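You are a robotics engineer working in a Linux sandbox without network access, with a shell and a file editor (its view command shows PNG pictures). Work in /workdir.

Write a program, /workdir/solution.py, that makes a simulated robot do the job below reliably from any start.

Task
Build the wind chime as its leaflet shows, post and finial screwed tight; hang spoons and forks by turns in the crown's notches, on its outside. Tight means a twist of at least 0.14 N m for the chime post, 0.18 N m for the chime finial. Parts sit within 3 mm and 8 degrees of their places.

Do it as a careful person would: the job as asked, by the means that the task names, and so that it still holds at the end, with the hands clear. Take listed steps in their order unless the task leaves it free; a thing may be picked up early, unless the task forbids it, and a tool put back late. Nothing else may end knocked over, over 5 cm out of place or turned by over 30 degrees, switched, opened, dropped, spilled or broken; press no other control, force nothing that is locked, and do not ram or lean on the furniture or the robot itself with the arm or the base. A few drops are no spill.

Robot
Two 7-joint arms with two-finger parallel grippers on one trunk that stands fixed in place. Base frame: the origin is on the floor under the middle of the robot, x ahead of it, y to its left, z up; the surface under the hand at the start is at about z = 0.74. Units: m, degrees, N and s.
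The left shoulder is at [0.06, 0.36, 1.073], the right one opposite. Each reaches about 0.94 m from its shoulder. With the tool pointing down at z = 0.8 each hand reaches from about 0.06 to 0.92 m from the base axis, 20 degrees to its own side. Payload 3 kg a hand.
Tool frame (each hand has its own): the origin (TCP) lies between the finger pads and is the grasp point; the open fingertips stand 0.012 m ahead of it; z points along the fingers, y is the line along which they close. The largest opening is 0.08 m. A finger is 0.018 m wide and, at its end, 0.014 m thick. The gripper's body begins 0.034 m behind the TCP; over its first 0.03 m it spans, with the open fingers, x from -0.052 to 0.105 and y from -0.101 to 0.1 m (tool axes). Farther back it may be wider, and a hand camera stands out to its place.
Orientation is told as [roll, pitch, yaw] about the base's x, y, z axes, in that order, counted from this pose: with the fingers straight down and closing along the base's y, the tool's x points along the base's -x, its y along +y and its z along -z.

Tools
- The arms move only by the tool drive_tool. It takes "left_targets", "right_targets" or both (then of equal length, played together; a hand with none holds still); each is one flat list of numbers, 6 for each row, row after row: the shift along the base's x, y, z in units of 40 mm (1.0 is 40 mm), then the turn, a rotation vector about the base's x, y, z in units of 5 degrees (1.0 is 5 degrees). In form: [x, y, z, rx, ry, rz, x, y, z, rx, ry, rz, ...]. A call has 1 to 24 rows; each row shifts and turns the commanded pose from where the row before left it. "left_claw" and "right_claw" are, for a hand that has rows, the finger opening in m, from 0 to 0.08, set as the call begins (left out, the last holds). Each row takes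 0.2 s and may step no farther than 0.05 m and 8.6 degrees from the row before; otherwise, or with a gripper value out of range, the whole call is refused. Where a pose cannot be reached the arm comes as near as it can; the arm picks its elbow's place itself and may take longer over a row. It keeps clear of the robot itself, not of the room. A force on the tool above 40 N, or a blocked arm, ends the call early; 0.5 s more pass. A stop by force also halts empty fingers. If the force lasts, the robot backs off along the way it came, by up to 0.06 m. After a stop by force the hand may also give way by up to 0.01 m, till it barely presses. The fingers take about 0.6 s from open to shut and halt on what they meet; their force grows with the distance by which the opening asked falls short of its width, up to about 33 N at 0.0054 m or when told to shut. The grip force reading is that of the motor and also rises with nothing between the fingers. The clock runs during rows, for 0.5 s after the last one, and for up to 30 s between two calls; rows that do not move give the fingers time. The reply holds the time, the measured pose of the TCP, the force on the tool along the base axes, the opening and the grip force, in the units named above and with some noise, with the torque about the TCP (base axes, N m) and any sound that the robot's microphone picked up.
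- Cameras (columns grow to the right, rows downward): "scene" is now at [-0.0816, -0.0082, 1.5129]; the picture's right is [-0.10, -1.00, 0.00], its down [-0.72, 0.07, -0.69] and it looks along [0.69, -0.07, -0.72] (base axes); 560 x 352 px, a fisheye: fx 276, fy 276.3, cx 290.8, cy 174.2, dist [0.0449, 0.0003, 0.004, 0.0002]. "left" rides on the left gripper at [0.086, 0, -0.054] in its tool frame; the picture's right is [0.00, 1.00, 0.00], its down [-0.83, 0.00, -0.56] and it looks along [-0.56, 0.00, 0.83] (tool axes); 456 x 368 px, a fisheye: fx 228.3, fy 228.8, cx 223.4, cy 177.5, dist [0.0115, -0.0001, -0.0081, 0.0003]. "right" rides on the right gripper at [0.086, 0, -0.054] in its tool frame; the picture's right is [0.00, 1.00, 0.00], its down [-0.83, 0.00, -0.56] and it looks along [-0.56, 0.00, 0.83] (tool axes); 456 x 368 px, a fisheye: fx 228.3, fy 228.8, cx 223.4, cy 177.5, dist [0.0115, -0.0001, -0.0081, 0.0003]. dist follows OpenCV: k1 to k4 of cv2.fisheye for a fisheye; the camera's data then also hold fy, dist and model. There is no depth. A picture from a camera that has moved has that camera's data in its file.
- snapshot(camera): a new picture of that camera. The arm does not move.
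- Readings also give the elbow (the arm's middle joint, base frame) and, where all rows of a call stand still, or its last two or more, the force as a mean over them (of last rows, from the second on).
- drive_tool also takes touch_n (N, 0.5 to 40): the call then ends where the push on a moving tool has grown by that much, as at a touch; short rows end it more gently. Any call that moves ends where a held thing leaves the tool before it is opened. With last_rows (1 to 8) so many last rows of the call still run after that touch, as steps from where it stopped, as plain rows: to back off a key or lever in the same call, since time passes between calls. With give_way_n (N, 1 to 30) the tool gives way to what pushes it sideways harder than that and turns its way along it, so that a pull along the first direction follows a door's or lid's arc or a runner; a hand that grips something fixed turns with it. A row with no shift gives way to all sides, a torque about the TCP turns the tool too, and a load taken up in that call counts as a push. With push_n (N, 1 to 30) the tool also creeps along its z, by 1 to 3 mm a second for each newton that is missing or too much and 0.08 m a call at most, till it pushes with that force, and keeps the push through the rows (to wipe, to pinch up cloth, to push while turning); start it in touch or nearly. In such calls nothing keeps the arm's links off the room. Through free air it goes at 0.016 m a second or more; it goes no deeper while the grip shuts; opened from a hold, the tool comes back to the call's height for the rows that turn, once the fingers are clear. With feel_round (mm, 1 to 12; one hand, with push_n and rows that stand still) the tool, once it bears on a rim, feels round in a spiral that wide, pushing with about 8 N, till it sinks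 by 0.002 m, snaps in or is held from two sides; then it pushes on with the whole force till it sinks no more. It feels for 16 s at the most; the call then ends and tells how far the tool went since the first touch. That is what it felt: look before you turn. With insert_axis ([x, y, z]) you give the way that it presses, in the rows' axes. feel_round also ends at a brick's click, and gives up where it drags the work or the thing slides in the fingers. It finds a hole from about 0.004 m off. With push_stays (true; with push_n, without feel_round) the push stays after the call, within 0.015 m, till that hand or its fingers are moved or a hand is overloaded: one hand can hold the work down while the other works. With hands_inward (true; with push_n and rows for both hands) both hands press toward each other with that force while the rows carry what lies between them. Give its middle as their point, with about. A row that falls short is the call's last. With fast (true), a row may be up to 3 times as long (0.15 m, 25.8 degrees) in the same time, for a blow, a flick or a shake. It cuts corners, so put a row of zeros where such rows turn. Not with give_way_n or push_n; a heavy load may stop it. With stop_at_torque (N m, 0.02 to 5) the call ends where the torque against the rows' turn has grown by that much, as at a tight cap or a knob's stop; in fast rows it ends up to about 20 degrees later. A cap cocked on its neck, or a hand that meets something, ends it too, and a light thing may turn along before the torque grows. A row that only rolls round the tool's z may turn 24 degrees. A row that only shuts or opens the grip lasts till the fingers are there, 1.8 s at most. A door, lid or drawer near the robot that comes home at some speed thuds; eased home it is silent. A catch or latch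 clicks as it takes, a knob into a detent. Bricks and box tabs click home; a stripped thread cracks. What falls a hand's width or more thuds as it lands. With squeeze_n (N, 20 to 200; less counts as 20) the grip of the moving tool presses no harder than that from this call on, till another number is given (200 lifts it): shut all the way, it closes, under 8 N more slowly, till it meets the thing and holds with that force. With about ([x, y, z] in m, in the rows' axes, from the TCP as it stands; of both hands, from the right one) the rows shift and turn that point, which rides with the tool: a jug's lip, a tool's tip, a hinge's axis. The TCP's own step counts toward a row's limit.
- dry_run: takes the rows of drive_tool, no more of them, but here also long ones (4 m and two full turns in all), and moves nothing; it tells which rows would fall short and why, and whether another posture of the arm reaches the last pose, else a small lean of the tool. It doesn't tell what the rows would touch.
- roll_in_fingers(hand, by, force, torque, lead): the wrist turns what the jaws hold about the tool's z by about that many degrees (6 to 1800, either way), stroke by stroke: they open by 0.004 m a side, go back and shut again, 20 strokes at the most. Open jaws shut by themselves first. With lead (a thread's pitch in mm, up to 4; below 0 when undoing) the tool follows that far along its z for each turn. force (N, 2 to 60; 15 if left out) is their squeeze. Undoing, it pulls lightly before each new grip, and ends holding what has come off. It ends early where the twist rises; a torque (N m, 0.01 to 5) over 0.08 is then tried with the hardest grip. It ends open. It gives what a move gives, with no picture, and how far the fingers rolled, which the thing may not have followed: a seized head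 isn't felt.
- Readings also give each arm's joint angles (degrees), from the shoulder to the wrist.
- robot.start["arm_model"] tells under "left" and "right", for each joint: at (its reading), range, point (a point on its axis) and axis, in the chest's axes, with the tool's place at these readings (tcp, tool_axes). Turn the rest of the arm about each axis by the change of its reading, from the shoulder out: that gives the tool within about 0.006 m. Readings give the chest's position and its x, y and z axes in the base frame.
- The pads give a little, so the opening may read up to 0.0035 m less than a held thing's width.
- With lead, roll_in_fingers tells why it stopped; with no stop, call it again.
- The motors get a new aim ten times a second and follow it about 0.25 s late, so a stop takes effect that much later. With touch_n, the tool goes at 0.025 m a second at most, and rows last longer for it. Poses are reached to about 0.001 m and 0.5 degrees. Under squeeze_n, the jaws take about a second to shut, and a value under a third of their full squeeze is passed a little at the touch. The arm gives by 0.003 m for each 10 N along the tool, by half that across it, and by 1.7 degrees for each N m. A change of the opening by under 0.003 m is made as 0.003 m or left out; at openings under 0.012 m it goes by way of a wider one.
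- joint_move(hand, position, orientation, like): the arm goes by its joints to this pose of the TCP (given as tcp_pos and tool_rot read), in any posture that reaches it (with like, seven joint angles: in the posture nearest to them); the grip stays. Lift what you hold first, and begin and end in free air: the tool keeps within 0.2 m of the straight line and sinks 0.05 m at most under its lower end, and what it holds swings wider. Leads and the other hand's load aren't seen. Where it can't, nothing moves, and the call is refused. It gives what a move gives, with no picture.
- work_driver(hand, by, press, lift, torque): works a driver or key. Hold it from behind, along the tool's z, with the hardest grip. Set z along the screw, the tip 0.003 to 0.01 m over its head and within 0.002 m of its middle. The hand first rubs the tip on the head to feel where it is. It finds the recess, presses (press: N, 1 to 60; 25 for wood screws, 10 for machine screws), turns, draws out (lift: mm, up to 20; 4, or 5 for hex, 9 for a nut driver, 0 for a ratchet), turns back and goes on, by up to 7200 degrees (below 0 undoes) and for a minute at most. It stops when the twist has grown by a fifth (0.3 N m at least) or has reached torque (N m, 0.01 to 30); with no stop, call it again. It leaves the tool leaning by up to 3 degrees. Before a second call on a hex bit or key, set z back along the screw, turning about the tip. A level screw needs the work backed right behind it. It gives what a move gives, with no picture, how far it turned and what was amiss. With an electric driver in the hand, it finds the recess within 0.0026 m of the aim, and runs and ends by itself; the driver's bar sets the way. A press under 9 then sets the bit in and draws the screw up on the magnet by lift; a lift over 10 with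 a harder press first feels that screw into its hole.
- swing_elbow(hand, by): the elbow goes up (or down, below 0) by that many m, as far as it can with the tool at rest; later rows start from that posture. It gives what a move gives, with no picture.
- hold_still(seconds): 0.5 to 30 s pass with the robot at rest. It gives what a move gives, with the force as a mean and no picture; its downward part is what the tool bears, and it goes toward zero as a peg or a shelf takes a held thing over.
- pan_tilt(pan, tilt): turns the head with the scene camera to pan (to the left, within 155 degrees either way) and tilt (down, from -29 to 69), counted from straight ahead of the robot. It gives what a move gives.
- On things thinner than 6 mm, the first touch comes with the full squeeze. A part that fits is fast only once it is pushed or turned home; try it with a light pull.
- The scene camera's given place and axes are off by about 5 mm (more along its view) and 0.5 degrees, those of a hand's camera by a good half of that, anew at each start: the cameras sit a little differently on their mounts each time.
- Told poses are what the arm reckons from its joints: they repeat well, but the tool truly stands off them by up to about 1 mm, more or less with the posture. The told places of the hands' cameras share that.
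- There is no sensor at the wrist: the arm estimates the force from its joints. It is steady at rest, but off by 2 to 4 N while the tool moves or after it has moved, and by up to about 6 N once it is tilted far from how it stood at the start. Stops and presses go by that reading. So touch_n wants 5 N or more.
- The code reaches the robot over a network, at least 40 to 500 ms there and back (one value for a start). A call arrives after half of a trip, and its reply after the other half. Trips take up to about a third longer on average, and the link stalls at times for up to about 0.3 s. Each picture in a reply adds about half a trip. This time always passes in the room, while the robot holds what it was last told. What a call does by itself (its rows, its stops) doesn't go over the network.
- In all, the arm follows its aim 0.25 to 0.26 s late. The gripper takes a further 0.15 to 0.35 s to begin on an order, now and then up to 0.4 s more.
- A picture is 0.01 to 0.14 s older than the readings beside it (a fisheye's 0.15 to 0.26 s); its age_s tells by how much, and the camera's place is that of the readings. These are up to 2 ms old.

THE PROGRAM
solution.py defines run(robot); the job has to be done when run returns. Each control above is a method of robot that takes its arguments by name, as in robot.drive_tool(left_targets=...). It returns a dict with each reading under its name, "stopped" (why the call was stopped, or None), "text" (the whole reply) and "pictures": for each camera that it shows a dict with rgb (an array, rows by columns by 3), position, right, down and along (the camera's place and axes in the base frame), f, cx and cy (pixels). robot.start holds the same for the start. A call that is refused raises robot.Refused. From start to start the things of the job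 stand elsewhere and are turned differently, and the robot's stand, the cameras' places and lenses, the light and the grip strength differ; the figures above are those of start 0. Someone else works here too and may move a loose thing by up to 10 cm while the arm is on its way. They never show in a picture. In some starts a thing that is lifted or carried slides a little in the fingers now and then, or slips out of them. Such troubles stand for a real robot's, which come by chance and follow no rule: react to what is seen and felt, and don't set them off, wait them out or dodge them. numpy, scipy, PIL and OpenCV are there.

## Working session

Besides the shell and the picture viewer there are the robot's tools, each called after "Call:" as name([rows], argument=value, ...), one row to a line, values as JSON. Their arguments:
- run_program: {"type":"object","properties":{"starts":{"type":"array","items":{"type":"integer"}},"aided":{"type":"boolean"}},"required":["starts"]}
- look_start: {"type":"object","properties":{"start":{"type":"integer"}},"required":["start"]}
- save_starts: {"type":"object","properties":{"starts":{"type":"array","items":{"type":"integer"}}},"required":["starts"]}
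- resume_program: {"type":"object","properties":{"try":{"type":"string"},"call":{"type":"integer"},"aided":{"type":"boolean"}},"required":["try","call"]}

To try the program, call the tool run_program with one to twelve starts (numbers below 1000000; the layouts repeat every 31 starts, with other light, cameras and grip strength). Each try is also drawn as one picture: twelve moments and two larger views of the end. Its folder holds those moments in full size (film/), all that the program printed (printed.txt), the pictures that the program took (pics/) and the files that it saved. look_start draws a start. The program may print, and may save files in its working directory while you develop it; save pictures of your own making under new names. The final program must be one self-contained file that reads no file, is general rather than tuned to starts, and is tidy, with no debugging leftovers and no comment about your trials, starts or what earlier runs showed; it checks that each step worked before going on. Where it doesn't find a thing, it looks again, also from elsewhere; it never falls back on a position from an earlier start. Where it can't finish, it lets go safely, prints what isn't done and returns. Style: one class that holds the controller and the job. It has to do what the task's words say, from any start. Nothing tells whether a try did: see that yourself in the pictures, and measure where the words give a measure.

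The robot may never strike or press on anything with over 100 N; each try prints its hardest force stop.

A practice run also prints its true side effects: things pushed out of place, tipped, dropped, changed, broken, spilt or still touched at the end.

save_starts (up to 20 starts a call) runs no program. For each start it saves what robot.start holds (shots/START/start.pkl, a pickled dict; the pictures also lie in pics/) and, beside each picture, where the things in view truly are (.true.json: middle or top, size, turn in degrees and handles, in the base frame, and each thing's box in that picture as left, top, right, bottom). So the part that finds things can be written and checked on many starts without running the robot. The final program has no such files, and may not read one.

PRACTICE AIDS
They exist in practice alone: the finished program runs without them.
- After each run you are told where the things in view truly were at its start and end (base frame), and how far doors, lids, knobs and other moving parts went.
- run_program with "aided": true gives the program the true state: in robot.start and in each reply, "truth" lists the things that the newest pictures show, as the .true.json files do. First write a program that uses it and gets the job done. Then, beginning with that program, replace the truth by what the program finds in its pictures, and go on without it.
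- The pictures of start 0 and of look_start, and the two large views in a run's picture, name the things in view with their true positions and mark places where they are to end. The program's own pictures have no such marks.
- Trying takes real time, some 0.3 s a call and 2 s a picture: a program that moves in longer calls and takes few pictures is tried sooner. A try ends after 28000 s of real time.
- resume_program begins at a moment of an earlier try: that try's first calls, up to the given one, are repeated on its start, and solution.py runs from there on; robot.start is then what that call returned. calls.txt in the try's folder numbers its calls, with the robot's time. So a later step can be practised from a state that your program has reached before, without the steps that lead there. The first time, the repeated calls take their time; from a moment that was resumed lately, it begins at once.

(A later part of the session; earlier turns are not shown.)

```bash
cd /workdir && wc -l src/*.py dev/*.py && cat dev/build.sh && cat src/a_head.py src/b_see.py
```

```text
    51 src/a_head.py
   263 src/b_see.py
    92 src/c_shapes.py
    88 src/d_room.py
   288 src/e_robot.py
   458 src/f_job.py
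    45 dev/base.py
    59 dev/debug.py
    11 dev/e1.py
    23 dev/e10.py
    37 dev/e11.py
    19 dev/e2.py
    26 dev/e3.py
    16 dev/e4.py
    13 dev/e5.py
    19 dev/e6.py
    21 dev/e7.py
    43 dev/e8.py
    26 dev/e9.py
    26 dev/kin.py
    71 dev/mock.py
    35 dev/old_shapes.py
    10 dev/r.py
    32 dev/t1.py
     9 dev/t10.py
    19 dev/t11.py
    25 dev/t12.py
    41 dev/t2.py
    19 dev/t3.py
    10 dev/t4.py
    22 dev/t5.py
    15 dev/t6.py
    22 dev/t7.py
    14 dev/t8.py
     5 dev/t9.py
    70 dev/tools.py
    36 dev/v.py
  2079 total
#!/bin/bash
cd /workdir
if [ "$1" = final ]; then cat src/*.py | grep -v '# DEV$' > solution.py
else cat src/*.py dev/debug.py $2 > solution.py; fi
python -c "import ast;ast.parse(open('/workdir/solution.py').read())" && wc -l solution.py
"""Builds the wind chime of the leaflet and hangs its spoons and forks."""
import itertools

import cv2
import numpy as np
from scipy import ndimage, spatial
from scipy.spatial.transform import Rotation

MM = 0.001
TABLE = 0.74
UP = np.array([0.0, 0.0, 1.0])
FINGERS_DOWN = np.diag([-1.0, 1.0, -1.0])


# ---------------------------------------------------------------- geometry

def unit(v):
    return v / (np.linalg.norm(v, axis=-1, keepdims=True) + 1e-12)


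def turn(axis, degrees):
    return cv2.Rodrigues(np.asarray(axis, float) * np.radians(degrees))[0]


def rotation_vector(matrix):
    return Rotation.from_matrix(matrix).as_rotvec(degrees=True)


def heading(degrees):
    return np.array([np.cos(np.radians(degrees)), np.sin(np.radians(degrees)), 0.0])


def bearing(v):
    return np.degrees(np.arctan2(v[1], v[0]))


def wrap(degrees, period=360):
    return (degrees + period / 2) % period - period / 2


def at_height(point, z):
    return np.array([point[0], point[1], z])


def apart(a, b):
    return float(np.hypot(a[0] - b[0], a[1] - b[1]))


def stance(yaw=0.0, lean=0.0):
    """Tool axes with the camera looking toward `yaw` and the fingers leaning that way."""
    return turn(UP, yaw) @ turn([0, 1, 0], -lean) @ FINGERS_DOWN


# ---------------------------------------------------------------- pictures

def make_view(picture, tcp, tool, width, mount, cloth=None):
    view = {key: picture[key] for key in ("f", "fy", "cx", "cy", "dist")}
    view["rgb"] = cv2.GaussianBlur(picture["rgb"].astype(np.float32), (0, 0), 0.6)
    view.update(tcp=tcp, tool=tool, width=width, colours={})
    view["cloth"] = cloth_colour(view).astype(np.float32) if cloth is None else cloth
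    return mount_view(view, mount)


def mount_view(view, mount):
    view["eye"] = view["tcp"] + view["tool"] @ mount[0]
    view["axes"] = mount[1] @ view["tool"].T
    return view


def project(view, points):
    x, y, z = np.moveaxis((points - view["eye"]) @ view["axes"].T, -1, 0)
    r = np.hypot(x, y) + 1e-12
    t = np.arctan2(r, z)
    k, s = view["dist"], np.minimum(t, 1.3) ** 2
    scale = t * (1 + s * (k[0] + s * (k[1] + s * (k[2] + s * k[3])))) / r
    return np.stack([view["cx"] + view["f"] * x * scale, view["cy"] + view["fy"] * y * scale], -1)


def sample(image, pixels):
    """Interpolates a picture at an array of pixels with two leading axes."""
    pixels = pixels.astype(np.float32)
    return cv2.remap(image, pixels[..., 0], pixels[..., 1], cv2.INTER_LINEAR,
                     borderMode=cv2.BORDER_REPLICATE)


def in_sight(view, points):
    """Tells which points are in the picture and not behind the camera's own hand."""
    u, v = np.moveaxis(project(view, points), -1, 0)
    rows, columns = view["rgb"].shape[:2]
    seen = (u > 4) & (u < columns - 5) & (v > 4) & (v < rows - 5)
    seen &= np.hypot(u - view["cx"], v - view["cy"]) < view["f"]
    eye = (view["eye"] - view["tcp"]) @ view["tool"]
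    ray = (points - view["eye"]) @ view["tool"]
    for x in (0.0105, 0.0, -0.0105):
        share = (x - eye[0]) / np.minimum(ray[..., 0], -1e-6)
        y = np.abs(eye[1] + share * ray[..., 1]) - view["width"] / 2
        z = eye[2] + share * ray[..., 2]
        rise = np.clip(-0.007 - z, 0, 1)
        finger = (z < 0.0135) & (y > -0.001 + 0.6 * rise) & (y < 0.016 + np.clip(0.005 - z, 0, 0.018))
        seen &= ~((share < 1) & (finger | (z < -0.027)))
    return seen


# ---------------------------------------------------------------- outlines

def lathe_outline(profile, eye, step):
    """Points and tangents of the creases and contours that `eye` sees of a turned body."""
    r, z = profile.T
    along = unit(np.diff(profile, axis=0))
    normal = np.stack([along[:, 1], -along[:, 0]], 1)
    reach, side = np.hypot(eye[0], eye[1]) + 1e-9, np.arctan2(eye[1], eye[0])
    offset = normal[:, 1] * (eye[2] - z[:-1]) - normal[:, 0] * r[:-1]
    points, tangents = [], []
    for i in range(1, len(r) - 1):
        angle = np.linspace(-np.pi, np.pi, max(10, int(2 * np.pi * r[i] / step)), endpoint=False)
        front = normal[i - 1:i + 1, :1] * reach * np.cos(angle) + offset[i - 1:i + 1, None] > 0
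        sharp = along[i - 1] @ along[i] < 0.75
        angle = side + angle[front.any(0) if sharp else front[0] != front[1]]
        cos, sin = np.cos(angle), np.sin(angle)
        points.append(np.stack([r[i] * cos, r[i] * sin, np.full_like(cos, z[i])], 1))
        tangents.append(np.stack([-sin, cos, 0 * cos], 1))
    for i in np.flatnonzero(np.abs(offset) < normal[:, 0] * reach * np.sign(normal[:, 0])):
        count = int(np.linalg.norm(profile[i + 1] - profile[i]) / step + 0.5)
        rz = profile[i] + np.outer((np.arange(count) + 0.5) / max(count, 1), profile[i + 1] - profile[i])
        for sign in (-1, 1) if along[i, 1] > 0 else ():
            angle = side + sign * np.arccos(-offset[i] / (normal[i, 0] * reach))
            spread = np.array([[np.cos(angle), np.sin(angle), 0], [0, 0, 1]])
            points.append(rz @ spread)
            tangents.append(np.tile(along[i] @ spread, (count, 1)))
    points, tangents = np.vstack(points), np.vstack(tangents)
    clear = ~behind_lathe(profile, points, eye)
    return points[clear], tangents[clear]


def behind_lathe(profile, points, eye):
    top = np.argmax(profile[:, 1])
    r, z = profile[1:top + 1].T
    z = np.maximum.accumulate(z) + np.arange(top) * 1e-7
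    steps = np.geomspace(0.001, 0.15, 28)[:, None, None]
    path = points + steps * unit(eye - points)
    radius = np.interp(path[..., 2], z, r, left=0, right=0)
    return (np.hypot(path[..., 0], path[..., 1]) < radius - 0.0004).any(0)


def along_wires(wires, step):
    """Evenly spaced points and their tangents on straight edges."""
    span = wires[:, 1] - wires[:, 0]
    count = np.maximum(np.linalg.norm(span, axis=1) // step, 1).astype(int)
    index = np.repeat(np.arange(len(wires)), count)
    share = (np.arange(len(index)) - (np.cumsum(count) - count)[index] + 0.5) / count[index]
    return wires[index, 0] + share[:, None] * span[index], unit(span)[index]


def outline(view, thing):
    """The edges of a thing that a view should show: points, pixels and unit normals."""
    shape, place, axes = thing["shape"], thing["place"], thing["axes"]
    eye = (view["eye"] - place) @ axes
    step = max(2.5 * np.linalg.norm(eye) / view["f"], 0.0008)
    wires = shape.get("wires", np.zeros((0, 4, 3)))
    front = (wires[:, 2:] * (eye - wires[:, :1])).sum(-1) > 0
    points, tangents = along_wires(wires[front[:, 0] != front[:, 1]], step)
    if "profile" in shape:
        clear = ~behind_lathe(shape["profile"], points, eye)
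        more = lathe_outline(shape["profile"], eye, step)
        points, tangents = np.vstack([points[clear], more[0]]), np.vstack([tangents[clear], more[1]])
    points, tangents = place + points @ axes.T, tangents @ axes.T
    seen = in_sight(view, points)
    for other in thing.get("behind", ()):
        local = [(p - other["place"]) @ other["axes"] for p in (points, view["eye"])]
        seen &= ~behind_lathe(other["shape"]["profile"], *local)
    points, tangents = points[seen], tangents[seen]
    pixels = project(view, points)
    return points, pixels, unit(project(view, points + 1e-4 * tangents) - pixels) @ [[0, 1], [-1, 0]]


def edge_strength(view, pixels, normals, offsets):
    """Colour contrast across each edge point, at the given offsets along its normal."""
    across = pixels[:, None] + offsets[:, None] * normals[:, None]
    half, aside = 0.6 * normals[:, None], normals[:, None] @ [[0, 0.8], [-0.8, 0]]
    a, b = (sample(view["rgb"], across + s * half + aside) + sample(view["rgb"], across + s * half - aside)
            for s in (-1, 1))
    return np.linalg.norm(a - b, axis=-1) / np.sqrt(np.linalg.norm(a + b, axis=-1) + 60)


def edge_pull(view, thing, reach):
    """For each edge point: its place, pixels per metre across it, offset to the edge, weight."""
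    points, pixels, normals = outline(view, thing)
    if len(points) < 3:
        return np.zeros((0, 3)), np.zeros((0, 3)), np.zeros(0), np.zeros(0)
    offsets = np.arange(-np.ceil(reach * 2) - 2, np.ceil(reach * 2) + 3) / 2
    strength = edge_strength(view, pixels, normals, offsets)
    left, middle, right = strength[:, :-2], strength[:, 1:-1], strength[:, 2:]
    peak = (middle >= left) & (middle > right)
    where = offsets[1:-1] + 0.25 * (right - left) / np.maximum(2 * middle - left - right, 1e-6)
    merit = peak * middle / (middle + 0.8) * np.clip(1 - (where / (reach + 0.5)) ** 2, 0, 1) ** 2
    best = np.arange(len(points)), merit.argmax(1)
    gain = np.stack([((project(view, points + 1e-4 * e) - pixels) * normals).sum(1) for e in np.eye(3)], 1)
    return points, gain * 1e4, np.where(merit[best] > 0, where[best], 0), merit[best]


def fit(views, things, reaches=(4, 3, 2, 2, 1.5, 1.5), mount=None):
    """Moves the things, and the camera's mount if given, till their outlines lie on the edges.

    A thing's "slack" tells how far it may shift (m) and turn (degrees) along the base axes.
    """
    size = 6 * len(things) + 6
    slack = np.concatenate([t["slack"] for t in things] + [[0.004] * 3 + [0.5] * 3 if mount else [0] * 6])
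    slack = slack * np.tile(np.repeat([1, np.pi / 180], 3), len(things) + 1)
    moved = np.zeros(size)
    for reach in reaches:
        matrix, target = np.eye(size), -moved
        for k, thing in enumerate(things):
            merits = []
            for view in views:
                points, gain, offset, merit = edge_pull(view, thing, reach)
                rows = np.zeros((len(points), size))
                rows[:, 6 * k:6 * k + 6] = np.c_[gain, np.cross(points - thing["place"], gain)]
                rows[:, -6:] = -np.c_[gain @ view["tool"], np.cross(points - view["eye"], gain) @ view["tool"]]
                rows *= slack
                weight = merit * 150 / (len(points) + 50)
                matrix += rows.T @ (rows * weight[:, None])
                target = target + rows.T @ (weight * offset)
                merits.append(merit)
            merits = np.concatenate(merits)
            thing["support"] = float(merits.sum() / max(len(merits), 15))
        change = np.linalg.solve(matrix, target)
        moved += change
        change = (change * slack).reshape(-1, 2, 3)
        for thing, (shift, spin) in zip(things, change):
            thing["place"] = thing["place"] + shift
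            thing["axes"] = cv2.Rodrigues(spin)[0] @ thing["axes"]
        if mount:
            mount[:] = mount[0] + change[-1, 0], mount[1] @ cv2.Rodrigues(change[-1, 1])[0].T
            for view in views:
                mount_view(view, mount)


# ---------------------------------------------------------------- searching

def colour_map(view, colour):
    """How much each pixel looks like one of the job's materials, from 0 to 1."""
    if colour not in view["colours"]:
        red, green, blue = np.moveaxis(np.log(view["rgb"] + 4) - view["cloth"], -1, 0)
        u, v = red - green, blue - green
        margins = {
            "cloth": [0.11 - np.abs(u), 0.13 - np.abs(v), green + 0.9],
            "wood": [u - 0.14, 0.46 - u, -0.11 - v, v + 0.45, green],
            "teal": [-0.2 - u],
            "copper": [u + 0.33 * v - 0.33],
            "brass": [-0.45 - v, 0.28 - u - 0.33 * v],
            "silver": [u + v - 0.08, 0.36 - u, u + 0.1, green + 0.3],
            "iron": [u + v - 0.08, 0.36 - u, u, 0.05 - green],
        }[colour]
        view["colours"][colour] = np.clip(0.5 + np.min(margins, axis=0) / 0.08, 0, 1).astype(np.float32)
    return view["colours"][colour]


def cloth_colour(view):
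    """The logarithm of the green table top's colour, to judge the other colours by."""
    logs = np.log(view["rgb"] + 4).reshape(-1, 3)
    u, v = logs[:, 0] - logs[:, 1], logs[:, 2] - logs[:, 1]
    green = (np.abs(u + 0.02) < 0.18) & (np.abs(v + 0.2) < 0.2) & (u + v < -0.11) & (logs[:, 1] > 3.6)
    return np.median(logs[green], axis=0) if green.sum() > 500 else np.log([95, 95, 78])


def ground_grid(low, high, step):
    x, y = (np.arange(a, b + step / 2, step) for a, b in zip(low, high))
    return np.stack(np.meshgrid(x, y, [0.0], indexing="ij"), -1)[:, :, 0]


def colour_plan(views, colour, points):
    """Sums over the views how much a grid of points has the colour, and how often it is seen."""
    seen = [in_sight(view, points).astype(np.float32) for view in views]
    shown = [sample(colour_map(view, colour), project(view, points)) for view in views]
    return np.sum(np.multiply(seen, shown), axis=0), np.sum(seen, axis=0)


def peaks(score, size, count):
    found = np.argwhere((score == ndimage.maximum_filter(score, size)) & (score > 0.12))
    return sorted(map(tuple, found), key=lambda index: -score[index])[:count]


def round_candidates(views, shape, low, high, count):
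    """Places between two corners where the colours lie as a round part's would."""
    step, border = 0.003, 0.1
    grid = ground_grid(np.subtract(low, border), np.add(high, border), step)
    radius = np.hypot(*np.mgrid[-32:33, -32:33]) * step / MM
    score = 0
    for z, *rings in shape["rings"]:
        total, seen = colour_plan(views, shape["colour"], grid + (TABLE + 0.004 + z * MM) * UP)
        for inner, outer, weight in rings:
            kernel = ((radius >= inner) & (radius <= outer)).astype(np.float32)
            kernel /= kernel.sum()
            score = score + weight * cv2.filter2D(total, -1, kernel) / (cv2.filter2D(seen, -1, kernel) + 0.3)
    score = score * ((grid[..., :2] >= low) & (grid[..., :2] <= high)).all(-1) / len(shape["rings"])
    return [(grid[index] + (TABLE + 0.004) * UP, 0.0, score[index]) for index in peaks(score, 9, count)]


def plate_candidates(views, shape, low, high, count):
    """Places and headings at which a wooden plate of the shape's size lies on the cloth."""
    step, border = 0.005, 0.22
    grid = ground_grid(np.subtract(low, border), np.add(high, border), step) + (TABLE + 0.008) * UP
    wood, seen = colour_plan(views, "wood", grid)
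    cloth = colour_plan(views, "cloth", grid)[0]
    plan = (wood - cloth) / (seen + 0.3)
    offsets = np.moveaxis(np.mgrid[-44:45, -44:45], 0, -1) * step
    yaws, scores = np.arange(-90, 90, 4.0), []
    for yaw in yaws:
        beyond = (np.abs(offsets @ turn(UP, yaw)[:2, :2]) - shape["half"]).max(-1)
        kernel = (-np.sign(beyond) * (np.abs(beyond) < 0.02)).astype(np.float32)
        scores.append(cv2.filter2D(plan, -1, kernel / np.abs(kernel).sum()))
    score = np.max(scores, axis=0) * ((grid[..., :2] >= low) & (grid[..., :2] <= high)).all(-1)
    best = np.argmax(scores, axis=0)
    return [(at_height(grid[index], TABLE), yaws[best[index]], score[index]) for index in peaks(score, 11, count)]
```

```bash
cd /workdir && cat src/c_shapes.py src/d_room.py
```

```text
# ---------------------------------------------------------------- the parts, in mm

def lathe(*profile, bore=False):
    """A turned body from its radii and heights, bottom to top."""
    top = profile[-1][1]
    end = [(4, top), (4, top - 1)] if bore else [(0, top)]
    return np.array([(0, profile[0][1]), *profile, *end], float) * MM


def slab(corners, origin, first, second, thickness):
    """The edges of a flat polygon of some thickness: two ends and two face normals each."""
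    first, second = np.array(first, float), np.array(second, float)
    face = np.cross(first, second)
    points = origin + np.array(corners, float) @ [first, second]
    sides = unit(np.cross(np.roll(points, -1, 0) - points, face))
    half, wires = face * thickness / 2, []
    for i, (a, b) in enumerate(zip(points, np.roll(points, -1, 0))):
        wires += [((a + s * half) * MM, (b + s * half) * MM, s * face, sides[i]) for s in (-1, 1)]
        if thickness > 5:
            wires.append(((a - half) * MM, (a + half) * MM, sides[i - 1], sides[i]))
    return np.array(wires)


def block(middle, size):
    x, y = size[0] / 2, size[1] / 2
    return slab([(-x, -y), (x, -y), (x, y), (-x, y)], np.array(middle), (1, 0, 0), (0, 1, 0), size[2])


def mirrored(half):
    return list(half) + [(-y, z) for y, z in reversed(half)]


def crown_rim():
    """Eight notched sides; the x axis goes through a notch."""
    side = mirrored([(29, 0.5), (29, 13.7), (8.5, 13.7), (6, 8.2)])
    wires = np.vstack([slab(side, 70 * heading(a), heading(a + 90), UP, 2.5) for a in range(0, 360, 45)])
    return wires[np.abs(wires[:, 0, 2] - wires[:, 1, 2]) < 0.01]


def cutlery(lower):
    """A hanging spoon or fork from the top of its handle down; its hook points along x."""
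    handle = [(2.4, -84), (2.8, -58), (4.2, -40), (6.5, -22), (7.4, -14), (7, -4), (4.5, 0)]
    wires = slab(mirrored(lower + handle), np.zeros(3), (0, 1, 0), UP, 2.3)
    wires[:, :2, 0] += np.interp(wires[:, :2, 2], [-0.084, -0.058], [0.008, 0])
    return wires


def rack():
    parts = [block((0, 0, 5), (150, 258, 10))]
    for x in (-40, 40):
        parts.append(slab(mirrored([(119, 120), (119, 132.5)]), np.array([x, 0, 0]), (0, 1, 0), UP, 2.5))
        parts += [block((x, y, 73), (16, 10, 126)) for y in (-124, 124)]
    return np.vstack(parts)


BALL = [(8, 0), (10.2, 2.5), (11.3, 5), (12, 10), (11.3, 15), (10.2, 17.3), (8, 19.6)]
SHAPES = {
    "foot": dict(profile=lathe((68, 0), (68, 6.6), (12, 22), (4, 22), (4, 34)), colour="iron",
                 rings=[(8, (10, 62, 1), (74, 86, -1))]),
    "post": dict(profile=lathe((12, 0), (12, 28), (7.7, 35), (7.7, 50), (3.9, 50), (3.9, 233)), colour="brass",
                 rings=[(z, (0, 3.5, 1), (16, 24, -1)) for z in (20, 45, 90, 140, 190)]),
    "disc": dict(profile=lathe((41.6, 0), (41.6, 3), (11.8, 3), (11.8, 15.8), bore=True), colour="copper",
                 rings=[(5, (0, 38, 1), (47, 58, -1))]),
    "tube": dict(profile=lathe((7.8, 0), (7.8, 70), bore=True), colour="copper",
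                 rings=[(z, (0, 5, 1), (16, 24, -1)) for z in (12, 35, 60)]),
    "bead": dict(profile=lathe(*BALL, bore=True), colour="teal", rings=[(10, (0, 9, 1), (18, 26, -0.7))]),
    "crown": dict(profile=lathe((11.8, 0), (11.8, 18), bore=True), wires=crown_rim(), colour="copper",
                  rings=[(9, (67, 77, 1), (0, 10, 0.4), (84, 95, -1), (30, 58, -0.4))]),
    "dome": dict(profile=lathe((29.5, 0), (29.5, 1.2), (26.5, 7.5), (19.6, 12.8), (9.8, 15.5), (9.8, 26), bore=True),
                 colour="silver", rings=[(12, (0, 24, 1), (36, 46, -1))]),
    "finial": dict(profile=lathe((9, 0), (9, 4), (13, 5), (13, 16), (5, 20), (7, 25), (5.5, 29), (1, 34)),
                   colour="brass", rings=[(10, (0, 11, 1), (24, 32, -1))]),
    "peg": dict(profile=lathe((3.5, 0), (3.5, 16))),
    "board": dict(wires=block((0, 0, 4), (300, 250, 8)), half=(0.15, 0.125)),
    "rack": dict(wires=rack(), half=(0.075, 0.129)),
    "spoon": dict(wires=cutlery([(4, -136), (10, -129), (13.5, -114), (10.5, -99), (3, -92)])),
    "fork": dict(wires=cutlery([(9.5, -136), (10.5, -116), (9.5, -100), (3, -91)])),
}

# Height of the grasp point over a thing's base, and the thing's width there.
GRIPS = {"foot": (36, 8), "post": (215, 7.8), "disc": (19, 24), "tube": (68, 16), "bead": (14, 23.5),
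         "crown": (18.5, 23.5), "dome": (28, 20), "finial": (15, 26), "spoon": (-2, 14), "fork": (-2, 14)}
# What goes on the post, with the height of its base over the foot's.
STACK = {"disc": 72, "tube": 88, "bead 1": 158, "crown": 178, "bead 2": 196, "dome": 216, "finial": 242}
STUD_TOP, POST_BASE, POST_TOP = 0.034, 0.022, 0.255
# Where a bore is tried on a tip, in steps ahead of and beside where the tip was seen.
PECKS = [(0, 0), (-1, 0), (1, 0), (0, 1), (0, -1), (-1, -1), (1, 1), (-1, 1), (1, -1), (-2, 0), (2, 0), (0, 2), (0, -2)]
# The tops of the handles in the rack's axes.
SLOTS = {f"{kind} {k + 1}": MM * np.array([x, y - 54 * k, 160])
         for kind, x, y in (("spoon", -44.5, 94.5), ("fork", 35.5, 67.5)) for k in range(4)}


# ---------------------------------------------------------------- things and the room round them

def new_thing(kind, place, yaw=0.0):
    return dict(kind=kind, shape=SHAPES[kind], place=np.array(place, float), axes=turn(UP, yaw), support=0.0)


def refit(views, thing, shift, rise, tilt=0.0, spin=0.0, reaches=(4, 3, 2, 2, 1.5, 1.5)):
    """A copy of the thing fitted to the views, given how far off it may be (mm and degrees)."""
    thing = dict(thing, slack=np.array([shift * MM, shift * MM, rise * MM, tilt, tilt, spin]))
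    fit(views, [thing], reaches)
    return thing


def point_of(thing, height):
    return thing["place"] + height * thing["axes"][:, 2]


def grasp_point(thing):
    return point_of(thing, GRIPS[thing["kind"]][0] * MM)


def stands(thing):
    return thing["axes"][2, 2] > 0.9


def surface(thing):
    """Points all over a thing."""
    shape = thing["shape"]
    if "surface" not in shape:
        points = [along_wires(shape["wires"], 0.008)[0]] if "wires" in shape else []
        profile = shape.get("profile", [])
        for a, b in zip(profile[1:], profile[2:]):
            for r, z in np.linspace(a, b, int(np.linalg.norm(b - a) / 0.006) + 1, endpoint=False):
                angle = np.linspace(0, 2 * np.pi, int(r / MM) + 4, endpoint=False)
                points.append(np.stack([r * np.cos(angle), r * np.sin(angle), np.full_like(angle, z)], 1))
        shape["surface"] = np.vstack(points)
    return thing["place"] + shape["surface"] @ thing["axes"].T


def hand_boxes(width):
    """The spans along the tool's axes of boxes round one half of a hand and its wrist."""
    w = width / 2 / MM
    return MM * np.array([
        [(-9, 9), (w, w + 14), (5, 12)], [(-9, 9), (w, w + 24), (-5, 5)], [(-11, 11), (w, w + 36), (-34, -5)],
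        [(-24, 24), (0, 101), (-50, -34)], [(-32, 32), (0, 101), (-110, -50)],
        [(-52, -24), (0, 18), (-85, -41)], [(24, 96), (0, 20), (-85, -47)], [(96, 115), (0, 20), (-90, -60)],
        [(-55, 55), (0, 55), (-200, -110)], [(-90, 90), (0, 90), (-330, -200)]])


def gap(boxes, tcp, tool, points):
    """The distance from a hand's boxes to the nearest point."""
    local = (points - tcp) @ tool
    local[:, 1] = np.abs(local[:, 1])
    local = local[((local > boxes[..., 0].min(0) - 0.03) & (local < boxes[..., 1].max(0) + 0.03)).all(1)]
    beyond = np.maximum(np.maximum(boxes[..., 0] - local[:, None], local[:, None] - boxes[..., 1]), 0)
    return float(np.sqrt((beyond ** 2).sum(-1).min(initial=0.03 ** 2)))


def corners(boxes, tcp, tool):
    local = np.array([boxes[:, [0, 1, 2], [x, 1, z]] * (1, y, 1) for x in (0, 1) for y in (-1, 1) for z in (0, 1)])
    return tcp + local.reshape(-1, 3) @ tool.T


def inside(plate, points):
    """How far points lie within the outline of the board or the rack."""
    local = (points - plate["place"]) @ plate["axes"]
    return (plate["shape"]["half"] - np.abs(local[..., :2])).min(-1)


def looseness(kind):
    """How many degrees a loose thing's tilt and heading may be off from what was last seen."""
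    return {"disc": (4, 0), "dome": (2, 0), "crown": (1, 6), "finial": (8, 15), "board": (0, 3), "rack": (0, 3),
            "post": (0.5, 0), "spoon": (2, 2), "fork": (2, 2)}.get(kind, (0, 0))


def guesses(kind, place, yaw):
    """The ways a thing may rest at a place."""
    if kind == "crown":
        return [new_thing(kind, place, a) for a in (0, 15, 30)]
    if kind == "rack":
        return [new_thing(kind, place, wrap(yaw, 180))]
    things = [new_thing(kind, place, yaw)]
    if kind == "finial":
        for a in range(0, 360, 45):
            things.append(dict(things[0], place=place + 0.013 * (UP - heading(a)), axes=turn(heading(a + 90), 90)))
    return things
```

```bash
cd /workdir && cat src/e_robot.py
```

```text
# ---------------------------------------------------------------- the controller

SIDE = {"left": 1, "right": -1}
SURVEY = {"left": [(0.50, 0.33, 1.02, 0, 0), (0.50, 0.10, 1.0, 0, 0), (0.62, 0.2, 1.04, 0, -25)],
          "right": [(0.48, -0.2, 1.0, 0, 0), (0.64, -0.36, 1.04, 0, -25), (0.48, -0.42, 1.0, 0, 0)]}
WORK_AREA = (0.48, -0.6), (0.97, 0.55)
HOMES = {"board": ((0.55, -0.1), (0.95, 0.5)), "rack": ((0.55, -0.6), (0.95, -0.1))}
# What each hand has to find, what it first takes its bearings from, and its turned views as (yaw, y).
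LOOKOUT = {"left": (["board", "crown", "foot", "tube", "disc", "bead 1", "bead 2", "post", "dome", "finial"],
                    ["board", "crown", "foot", "tube"], [(-60, 0.34), (60, 0.05)]),
           "right": (["rack"], ["foot", "rack"], [(60, -0.4), (-60, -0.12)])}


class WindChime:
    def __init__(self, robot):
        self.robot = robot
        self.reading = robot.start
        self.shoulder, self.mount, self.cloth, self.views = {}, {}, {}, {}
        for hand in SIDE:
            picture, (tcp, tool) = robot.start["pictures"][hand], self.pose(hand)
            axes = np.array([picture[key] for key in ("right", "down", "along")]) @ tool
            self.mount[hand] = [(picture["position"] - tcp) @ tool, Rotation.from_matrix(axes).as_matrix()]
            self.shoulder[hand] = np.add(robot.start["chest position"], robot.start["arm_model"][hand]["point"][1])
        self.things = {}  # by name, in the base frame
        self.held = {}  # by hand, in the tool frame
        self.built = []  # the names of what sits on the foot
        self.racked = list(SLOTS)  # the names of what hangs in the rack

    # ------------------------------------------------------------ moving

    def pose(self, hand):
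        tool = Rotation.from_euler("xyz", self.reading[hand + "_tool_rot"], degrees=True).as_matrix()
        return np.array(self.reading[hand + "_tcp_pos"]), tool @ FINGERS_DOWN

    def outward(self, hand, place):
        return bearing(place - self.shoulder[hand])

    def attitude(self, hand):
        """The hand's yaw, counted on as far as its wrist is wound, and its lean."""
        tcp, tool = self.pose(hand)
        wound = self.outward(hand, tcp) + SIDE[hand] * self.reading[hand + "_joint angles"][6]
        yaw = wound + wrap(bearing(tool[:, 1]) - 90 - wound)
        return np.array([yaw, np.degrees(np.arctan2(tool[:, 2] @ heading(yaw), -tool[2, 2]))])

    def width(self, hand):
        return self.reading[hand + "_width"]

    def drive(self, hand, rows, width=None, **options):
        """Plays rows of shifts (m) and turns (degrees); tells whether they ran to their end."""
        rows = np.array(rows) / [0.04, 0.04, 0.04, 5, 5, 5]
        if width is not None:
            options[hand + "_claw"] = width
        for first in range(0, len(rows), 24):
            options[hand + "_targets"] = rows[first:first + 24].ravel().tolist()
            self.reading = self.robot.drive_tool(**options)
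            if hand in self.held and not self.holds(hand, self.held[hand]["kind"]):
                raise RuntimeError(f"the {self.let_go(hand)} slipped out of the fingers")
            if self.reading["stopped"]:
                return False
        return True

    def shift(self, hand, by, pace=0.01, **options):
        count = int(np.linalg.norm(by) / pace) + 1
        return self.drive(hand, [[*np.divide(by, count), 0, 0, 0]] * count + [[0] * 6], **options)

    def move(self, hand, place, attitude=None, point=np.zeros(3), pace=0.04, spin=7.0, **options):
        """Takes a point of the tool straight to a place while the hand turns to a yaw and lean."""
        (tcp, tool), first = self.pose(hand), self.attitude(hand)
        last = first if attitude is None else np.array(attitude, float)
        slant, start = rotation_vector(tool @ stance(*first).T), tcp + tool @ point
        degrees = np.linalg.norm(last - first) + np.linalg.norm(slant)
        count = int(max(np.linalg.norm(place - start) / pace, degrees / spin)) + 1
        rows = []
        for share in np.linspace(0, 1, count + 1)[1:]:
            next_tool = turn(slant, 1 - share) @ stance(*(first + share * (last - first)))
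            next_tcp = start + share * (place - start) - next_tool @ point
            rows.append([*(next_tcp - tcp), *rotation_vector(next_tool @ tool.T)])
            tcp, tool = next_tcp, next_tool
        return self.drive(hand, rows + [[0] * 6], **options)

    def settle(self, hand, place, attitude=None, point=np.zeros(3), **options):
        """Like move, and then takes out what the arm fell short."""
        arrived = self.move(hand, place, attitude, point, **options)
        for _ in range(4):
            tcp, tool = self.pose(hand)
            miss = place - tcp - tool @ point
            if not arrived or np.hypot(np.linalg.norm(miss[:2]), miss[2] / 2) < 0.3 * MM:
                break
            arrived = self.shift(hand, 0.8 * miss)
        return arrived and np.linalg.norm(miss) < 2 * MM

    def fingers(self, hand, width):
        self.drive(hand, [[0] * 6] * 5, width)

    def rest(self, hand, seconds=1.0):
        """Waits; gives the force and torque on the tool."""
        self.reading = self.robot.hold_still(seconds=seconds)
        return np.array(self.reading[hand + "_wrist_force"]), np.array(self.reading[hand + "_ft_torque"])

    # ------------------------------------------------------------ keeping clear

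    def reaches(self, hand, place, tool):
        flange = place - 0.207 * tool[:, 2] - self.shoulder[hand]
        along = flange @ tool[:, 2]
        return np.hypot(np.sqrt(flange @ flange - along ** 2) - 0.088, along) < 0.703

    def floor(self, points):
        """The height of the board or the table under points."""
        on_board = inside(self.things["board"], points) > -0.001 if "board" in self.things else 0
        return TABLE + 0.008 * on_board

    def obstacles(self, ignore=()):
        clouds = [surface(thing) - 0.003 * UP * (name == "board")
                  for name, thing in self.things.items() if name not in ignore]
        return np.vstack(clouds + [np.zeros((1, 3))])

    def boxes(self, hand, width=None):
        boxes = hand_boxes(max(self.width(hand), width or 0))
        if hand in self.held:
            points = surface(self.held[hand])
            boxes = np.vstack([boxes, [np.stack([points.min(0), points.max(0)], 1)]])
        return boxes

    def room(self, boxes, tcp, tool, points):
        ends = corners(boxes, tcp, tool)
        return gap(boxes, tcp, tool, points) if (ends[:, 2] > self.floor(ends) + 0.0005).all() else 0.0

    def best_grip(self, hand, places, width, options, ignore=()):
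        """Of the (yaw, lean) options, the one with most room at the places and above them.

        Gives it with a small shift of the grasp point that keeps the fingers off the floor and off edges.
        """
        boxes, points, best = self.boxes(hand, width), self.obstacles(ignore), (-1, None)
        for (yaw, lean), back in itertools.product(options, (0, 0.003, -0.003)):
            tool, wound = stance(yaw, lean), yaw - self.outward(hand, places[0])
            ends = corners(boxes, places[0] - back * heading(yaw), tool)
            rise = max((self.floor(ends) + 0.0015 - ends[:, 2]).max(), 0)
            offset = rise * UP - back * heading(yaw)
            cost = 1e-5 * abs(wound) + 1e-4 * abs(lean) + abs(back) + rise
            if rise > 0.009 or not -115 < -SIDE[hand] * wound < 205 or 0.014 - cost < best[0]:
                continue
            if all(self.reaches(hand, place + h * UP, tool) for place in places for h in (0, 0.08)):
                room = min(self.room(boxes, place + offset + h * UP, tool, points)
                           for place in places for h in (0, 0.02, 0.05, 0.09, 0.14))
                if room > 0.003 and min(room, 0.014) - cost > best[0]:
                    best = min(room, 0.014) - cost, ((yaw, lean), offset)
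        return best[1]

    def all_round(self, hand, place, leans):
        return [(self.outward(hand, place) + SIDE[hand] * a, lean) for a in range(-190, 101, 10) for lean in leans]

    def travel(self, hand, place, attitude, width=None):
        """Goes to a pose, as high on the way as it takes to keep clear of all things."""
        tcp, first = self.pose(hand)[0], self.attitude(hand)
        boxes, points = self.boxes(hand, width), self.obstacles()
        count = int(max(apart(tcp, place) / 0.02, np.abs(attitude - first).max() / 8)) + 2
        path = list(zip(np.linspace(tcp, place, count), np.linspace(first, attitude, count)))
        level = max(tcp[2], place[2])
        while level < 1.25 and not all(self.room(boxes, at_height(p, level), stance(*a), points) > 0.015
                                       for p, a in path):
            level += 0.015
        for goal, turned in ((at_height(tcp, level), first), (at_height(place, level), attitude), (place, attitude)):
            due = np.linalg.norm(goal - self.pose(hand)[0]) > 0.003 or np.abs(turned - self.attitude(hand)).max() > 1
            if due and not self.move(hand, goal, turned, width=width):
                return False
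        return np.linalg.norm(self.pose(hand)[0] - place) < 0.005

    def hover(self, hand, place, attitude, width=None):
        """Goes as near to a pose as it is free and within reach."""
        boxes, points, tool = self.boxes(hand, width), self.obstacles(), stance(*attitude)
        place = np.array(place, float)
        for _ in range(100):
            if not self.reaches(hand, place, tool):
                place -= 0.01 * heading(self.outward(hand, place))
            elif self.room(boxes, place, tool, points) < 0.015:
                place += 0.01 * UP
            else:
                break
        return self.travel(hand, place, attitude, width)

    def park(self, hand):
        self.travel(hand, np.array([0.42, 0.45 * SIDE[hand], 1.05]), (0, 0))

    # ------------------------------------------------------------ seeing

    def look(self, hand):
        picture = self.robot.snapshot(camera=hand)["pictures"][hand]
        return make_view(picture, *self.pose(hand), self.width(hand), self.mount[hand], self.cloth.get(hand))

    def overview(self, hand):
        views = []
        for x, y, z, yaw, lean in SURVEY[hand]:
            self.hover(hand, (x, y, z), (yaw, lean))
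            views.append(self.look(hand))
        self.cloth.setdefault(hand, np.median([view["cloth"] for view in views], axis=0))
        return views

    def note(self, name, thing):
        """Keeps a thing's place, and with it that of whatever stands on it."""
        if name == "foot":
            for other in self.built:
                self.things[other]["place"] = self.things[other]["place"] + thing["place"] - self.things[name]["place"]
        if name == "rack":
            for other in self.racked:
                place = thing["place"] + thing["axes"] @ SLOTS[other]
                self.things[other] = dict(new_thing(other.split()[0], place), axes=thing["axes"])
        self.things[name] = thing

    def identify(self, views, name, low, high):
        """Looks for a thing between two corners, where no other is known; tells whether it is there."""
        kind, best = name.split()[0], (0.55, None)
        finder = plate_candidates if kind in ("board", "rack") else round_candidates
        others = [thing for other, thing in self.things.items()
                  if other != name and other not in self.built and thing["kind"] in GRIPS and "profile" in thing["shape"]]
        for place, yaw, score in finder(views, SHAPES[kind], low, high, 5):
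            if any(apart(place, thing["place"]) < thing["shape"]["profile"][:, 0].max() + 0.008 for thing in others):
                continue
            if finder is round_candidates:
                place = at_height(place, self.floor(place))
            for guess in guesses(kind, place, yaw):
                thing = refit(views, guess, 6, 1.5, *looseness(kind), reaches=(5, 4, 3, 2, 2))
                merit = thing["support"] + 0.5 * score
                print("   cand", name, place.round(3), round(float(score), 2), round(thing["support"], 2), thing["axes"][:, 2].round(2))  # DEV
                if merit > best[0]:
                    best = merit, thing
        if best[1]:
            self.note(name, best[1])
        return best[1] is not None

    def search(self, hand, name):
        """Finds a thing anew: first round where it was, then all over the table."""
        if name in self.racked:
            name = "rack"
        if name in self.things:
            middle, views = self.things[name]["place"], []
            yaw = self.outward(hand, middle)
            for aside in (-0.06, 0.06):
                self.hover(hand, at_height(middle, 1.0) - 0.06 * heading(yaw) + aside * heading(yaw + 90), (yaw, 0))
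                views.append(self.look(hand))
            if self.identify(views, name, middle[:2] - 0.14, middle[:2] + 0.14):
                return
        for eye in sorted(SIDE, key=lambda other: other != hand):
            if eye != hand:
                self.park(hand)
            found = self.identify(self.overview(eye), name, *WORK_AREA)
            if eye != hand:
                self.park(eye)
            if found:
                return
        raise RuntimeError(f"the {name} is not to be found")

    def calibrate(self, hand, views, names):
        """Finds how the hand's camera truly sits, from things seen with the hand turned variously."""
        names, mount = [name for name in names if name in self.things], list(self.mount[hand])
        things = [dict(self.things[name]) for name in names]
        for name, thing in zip(names, things):
            thing["place"] = at_height(thing["place"], TABLE if name == "rack" else self.floor(thing["place"]))
            thing["slack"] = np.array([0.006, 0.006, 0.0003, 0, 0, looseness(name)[1]])
        fit(views, things, (6, 5, 4, 3, 3, 2, 2, 1.5), mount)
        print("mount", hand, (mount[0] * 1000).round(2), [round(t["support"], 2) for t in things], things[0]["place"])  # DEV
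        if max((thing["support"] for thing in things), default=0) < 0.5:
            return False
        self.mount[hand] = mount
        for name, thing in zip(names, things):
            self.note(name, thing)
        return True

    def survey(self):
        """Finds all things of the job."""
        for hand in SIDE:
            self.move(hand, at_height(self.pose(hand)[0], 1.08), width=0.08)
        self.park("right")
        for hand, (names, marks, extra) in LOOKOUT.items():
            views = self.views[hand] = self.overview(hand)
            for name in marks:
                if name not in self.things:
                    self.identify(views, name, *HOMES.get(name, WORK_AREA))
            for yaw, y in extra:
                self.hover(hand, (0.66, y, 1.04), (yaw, 0))
                views.append(self.look(hand))
            self.calibrate(hand, views, marks[hand == "left":])
            for name in names:
                if name not in self.things or name == "board":
                    if not self.identify(views, name, *HOMES.get(name, WORK_AREA)):
                        self.search(hand, name)
            self.park(hand)
```

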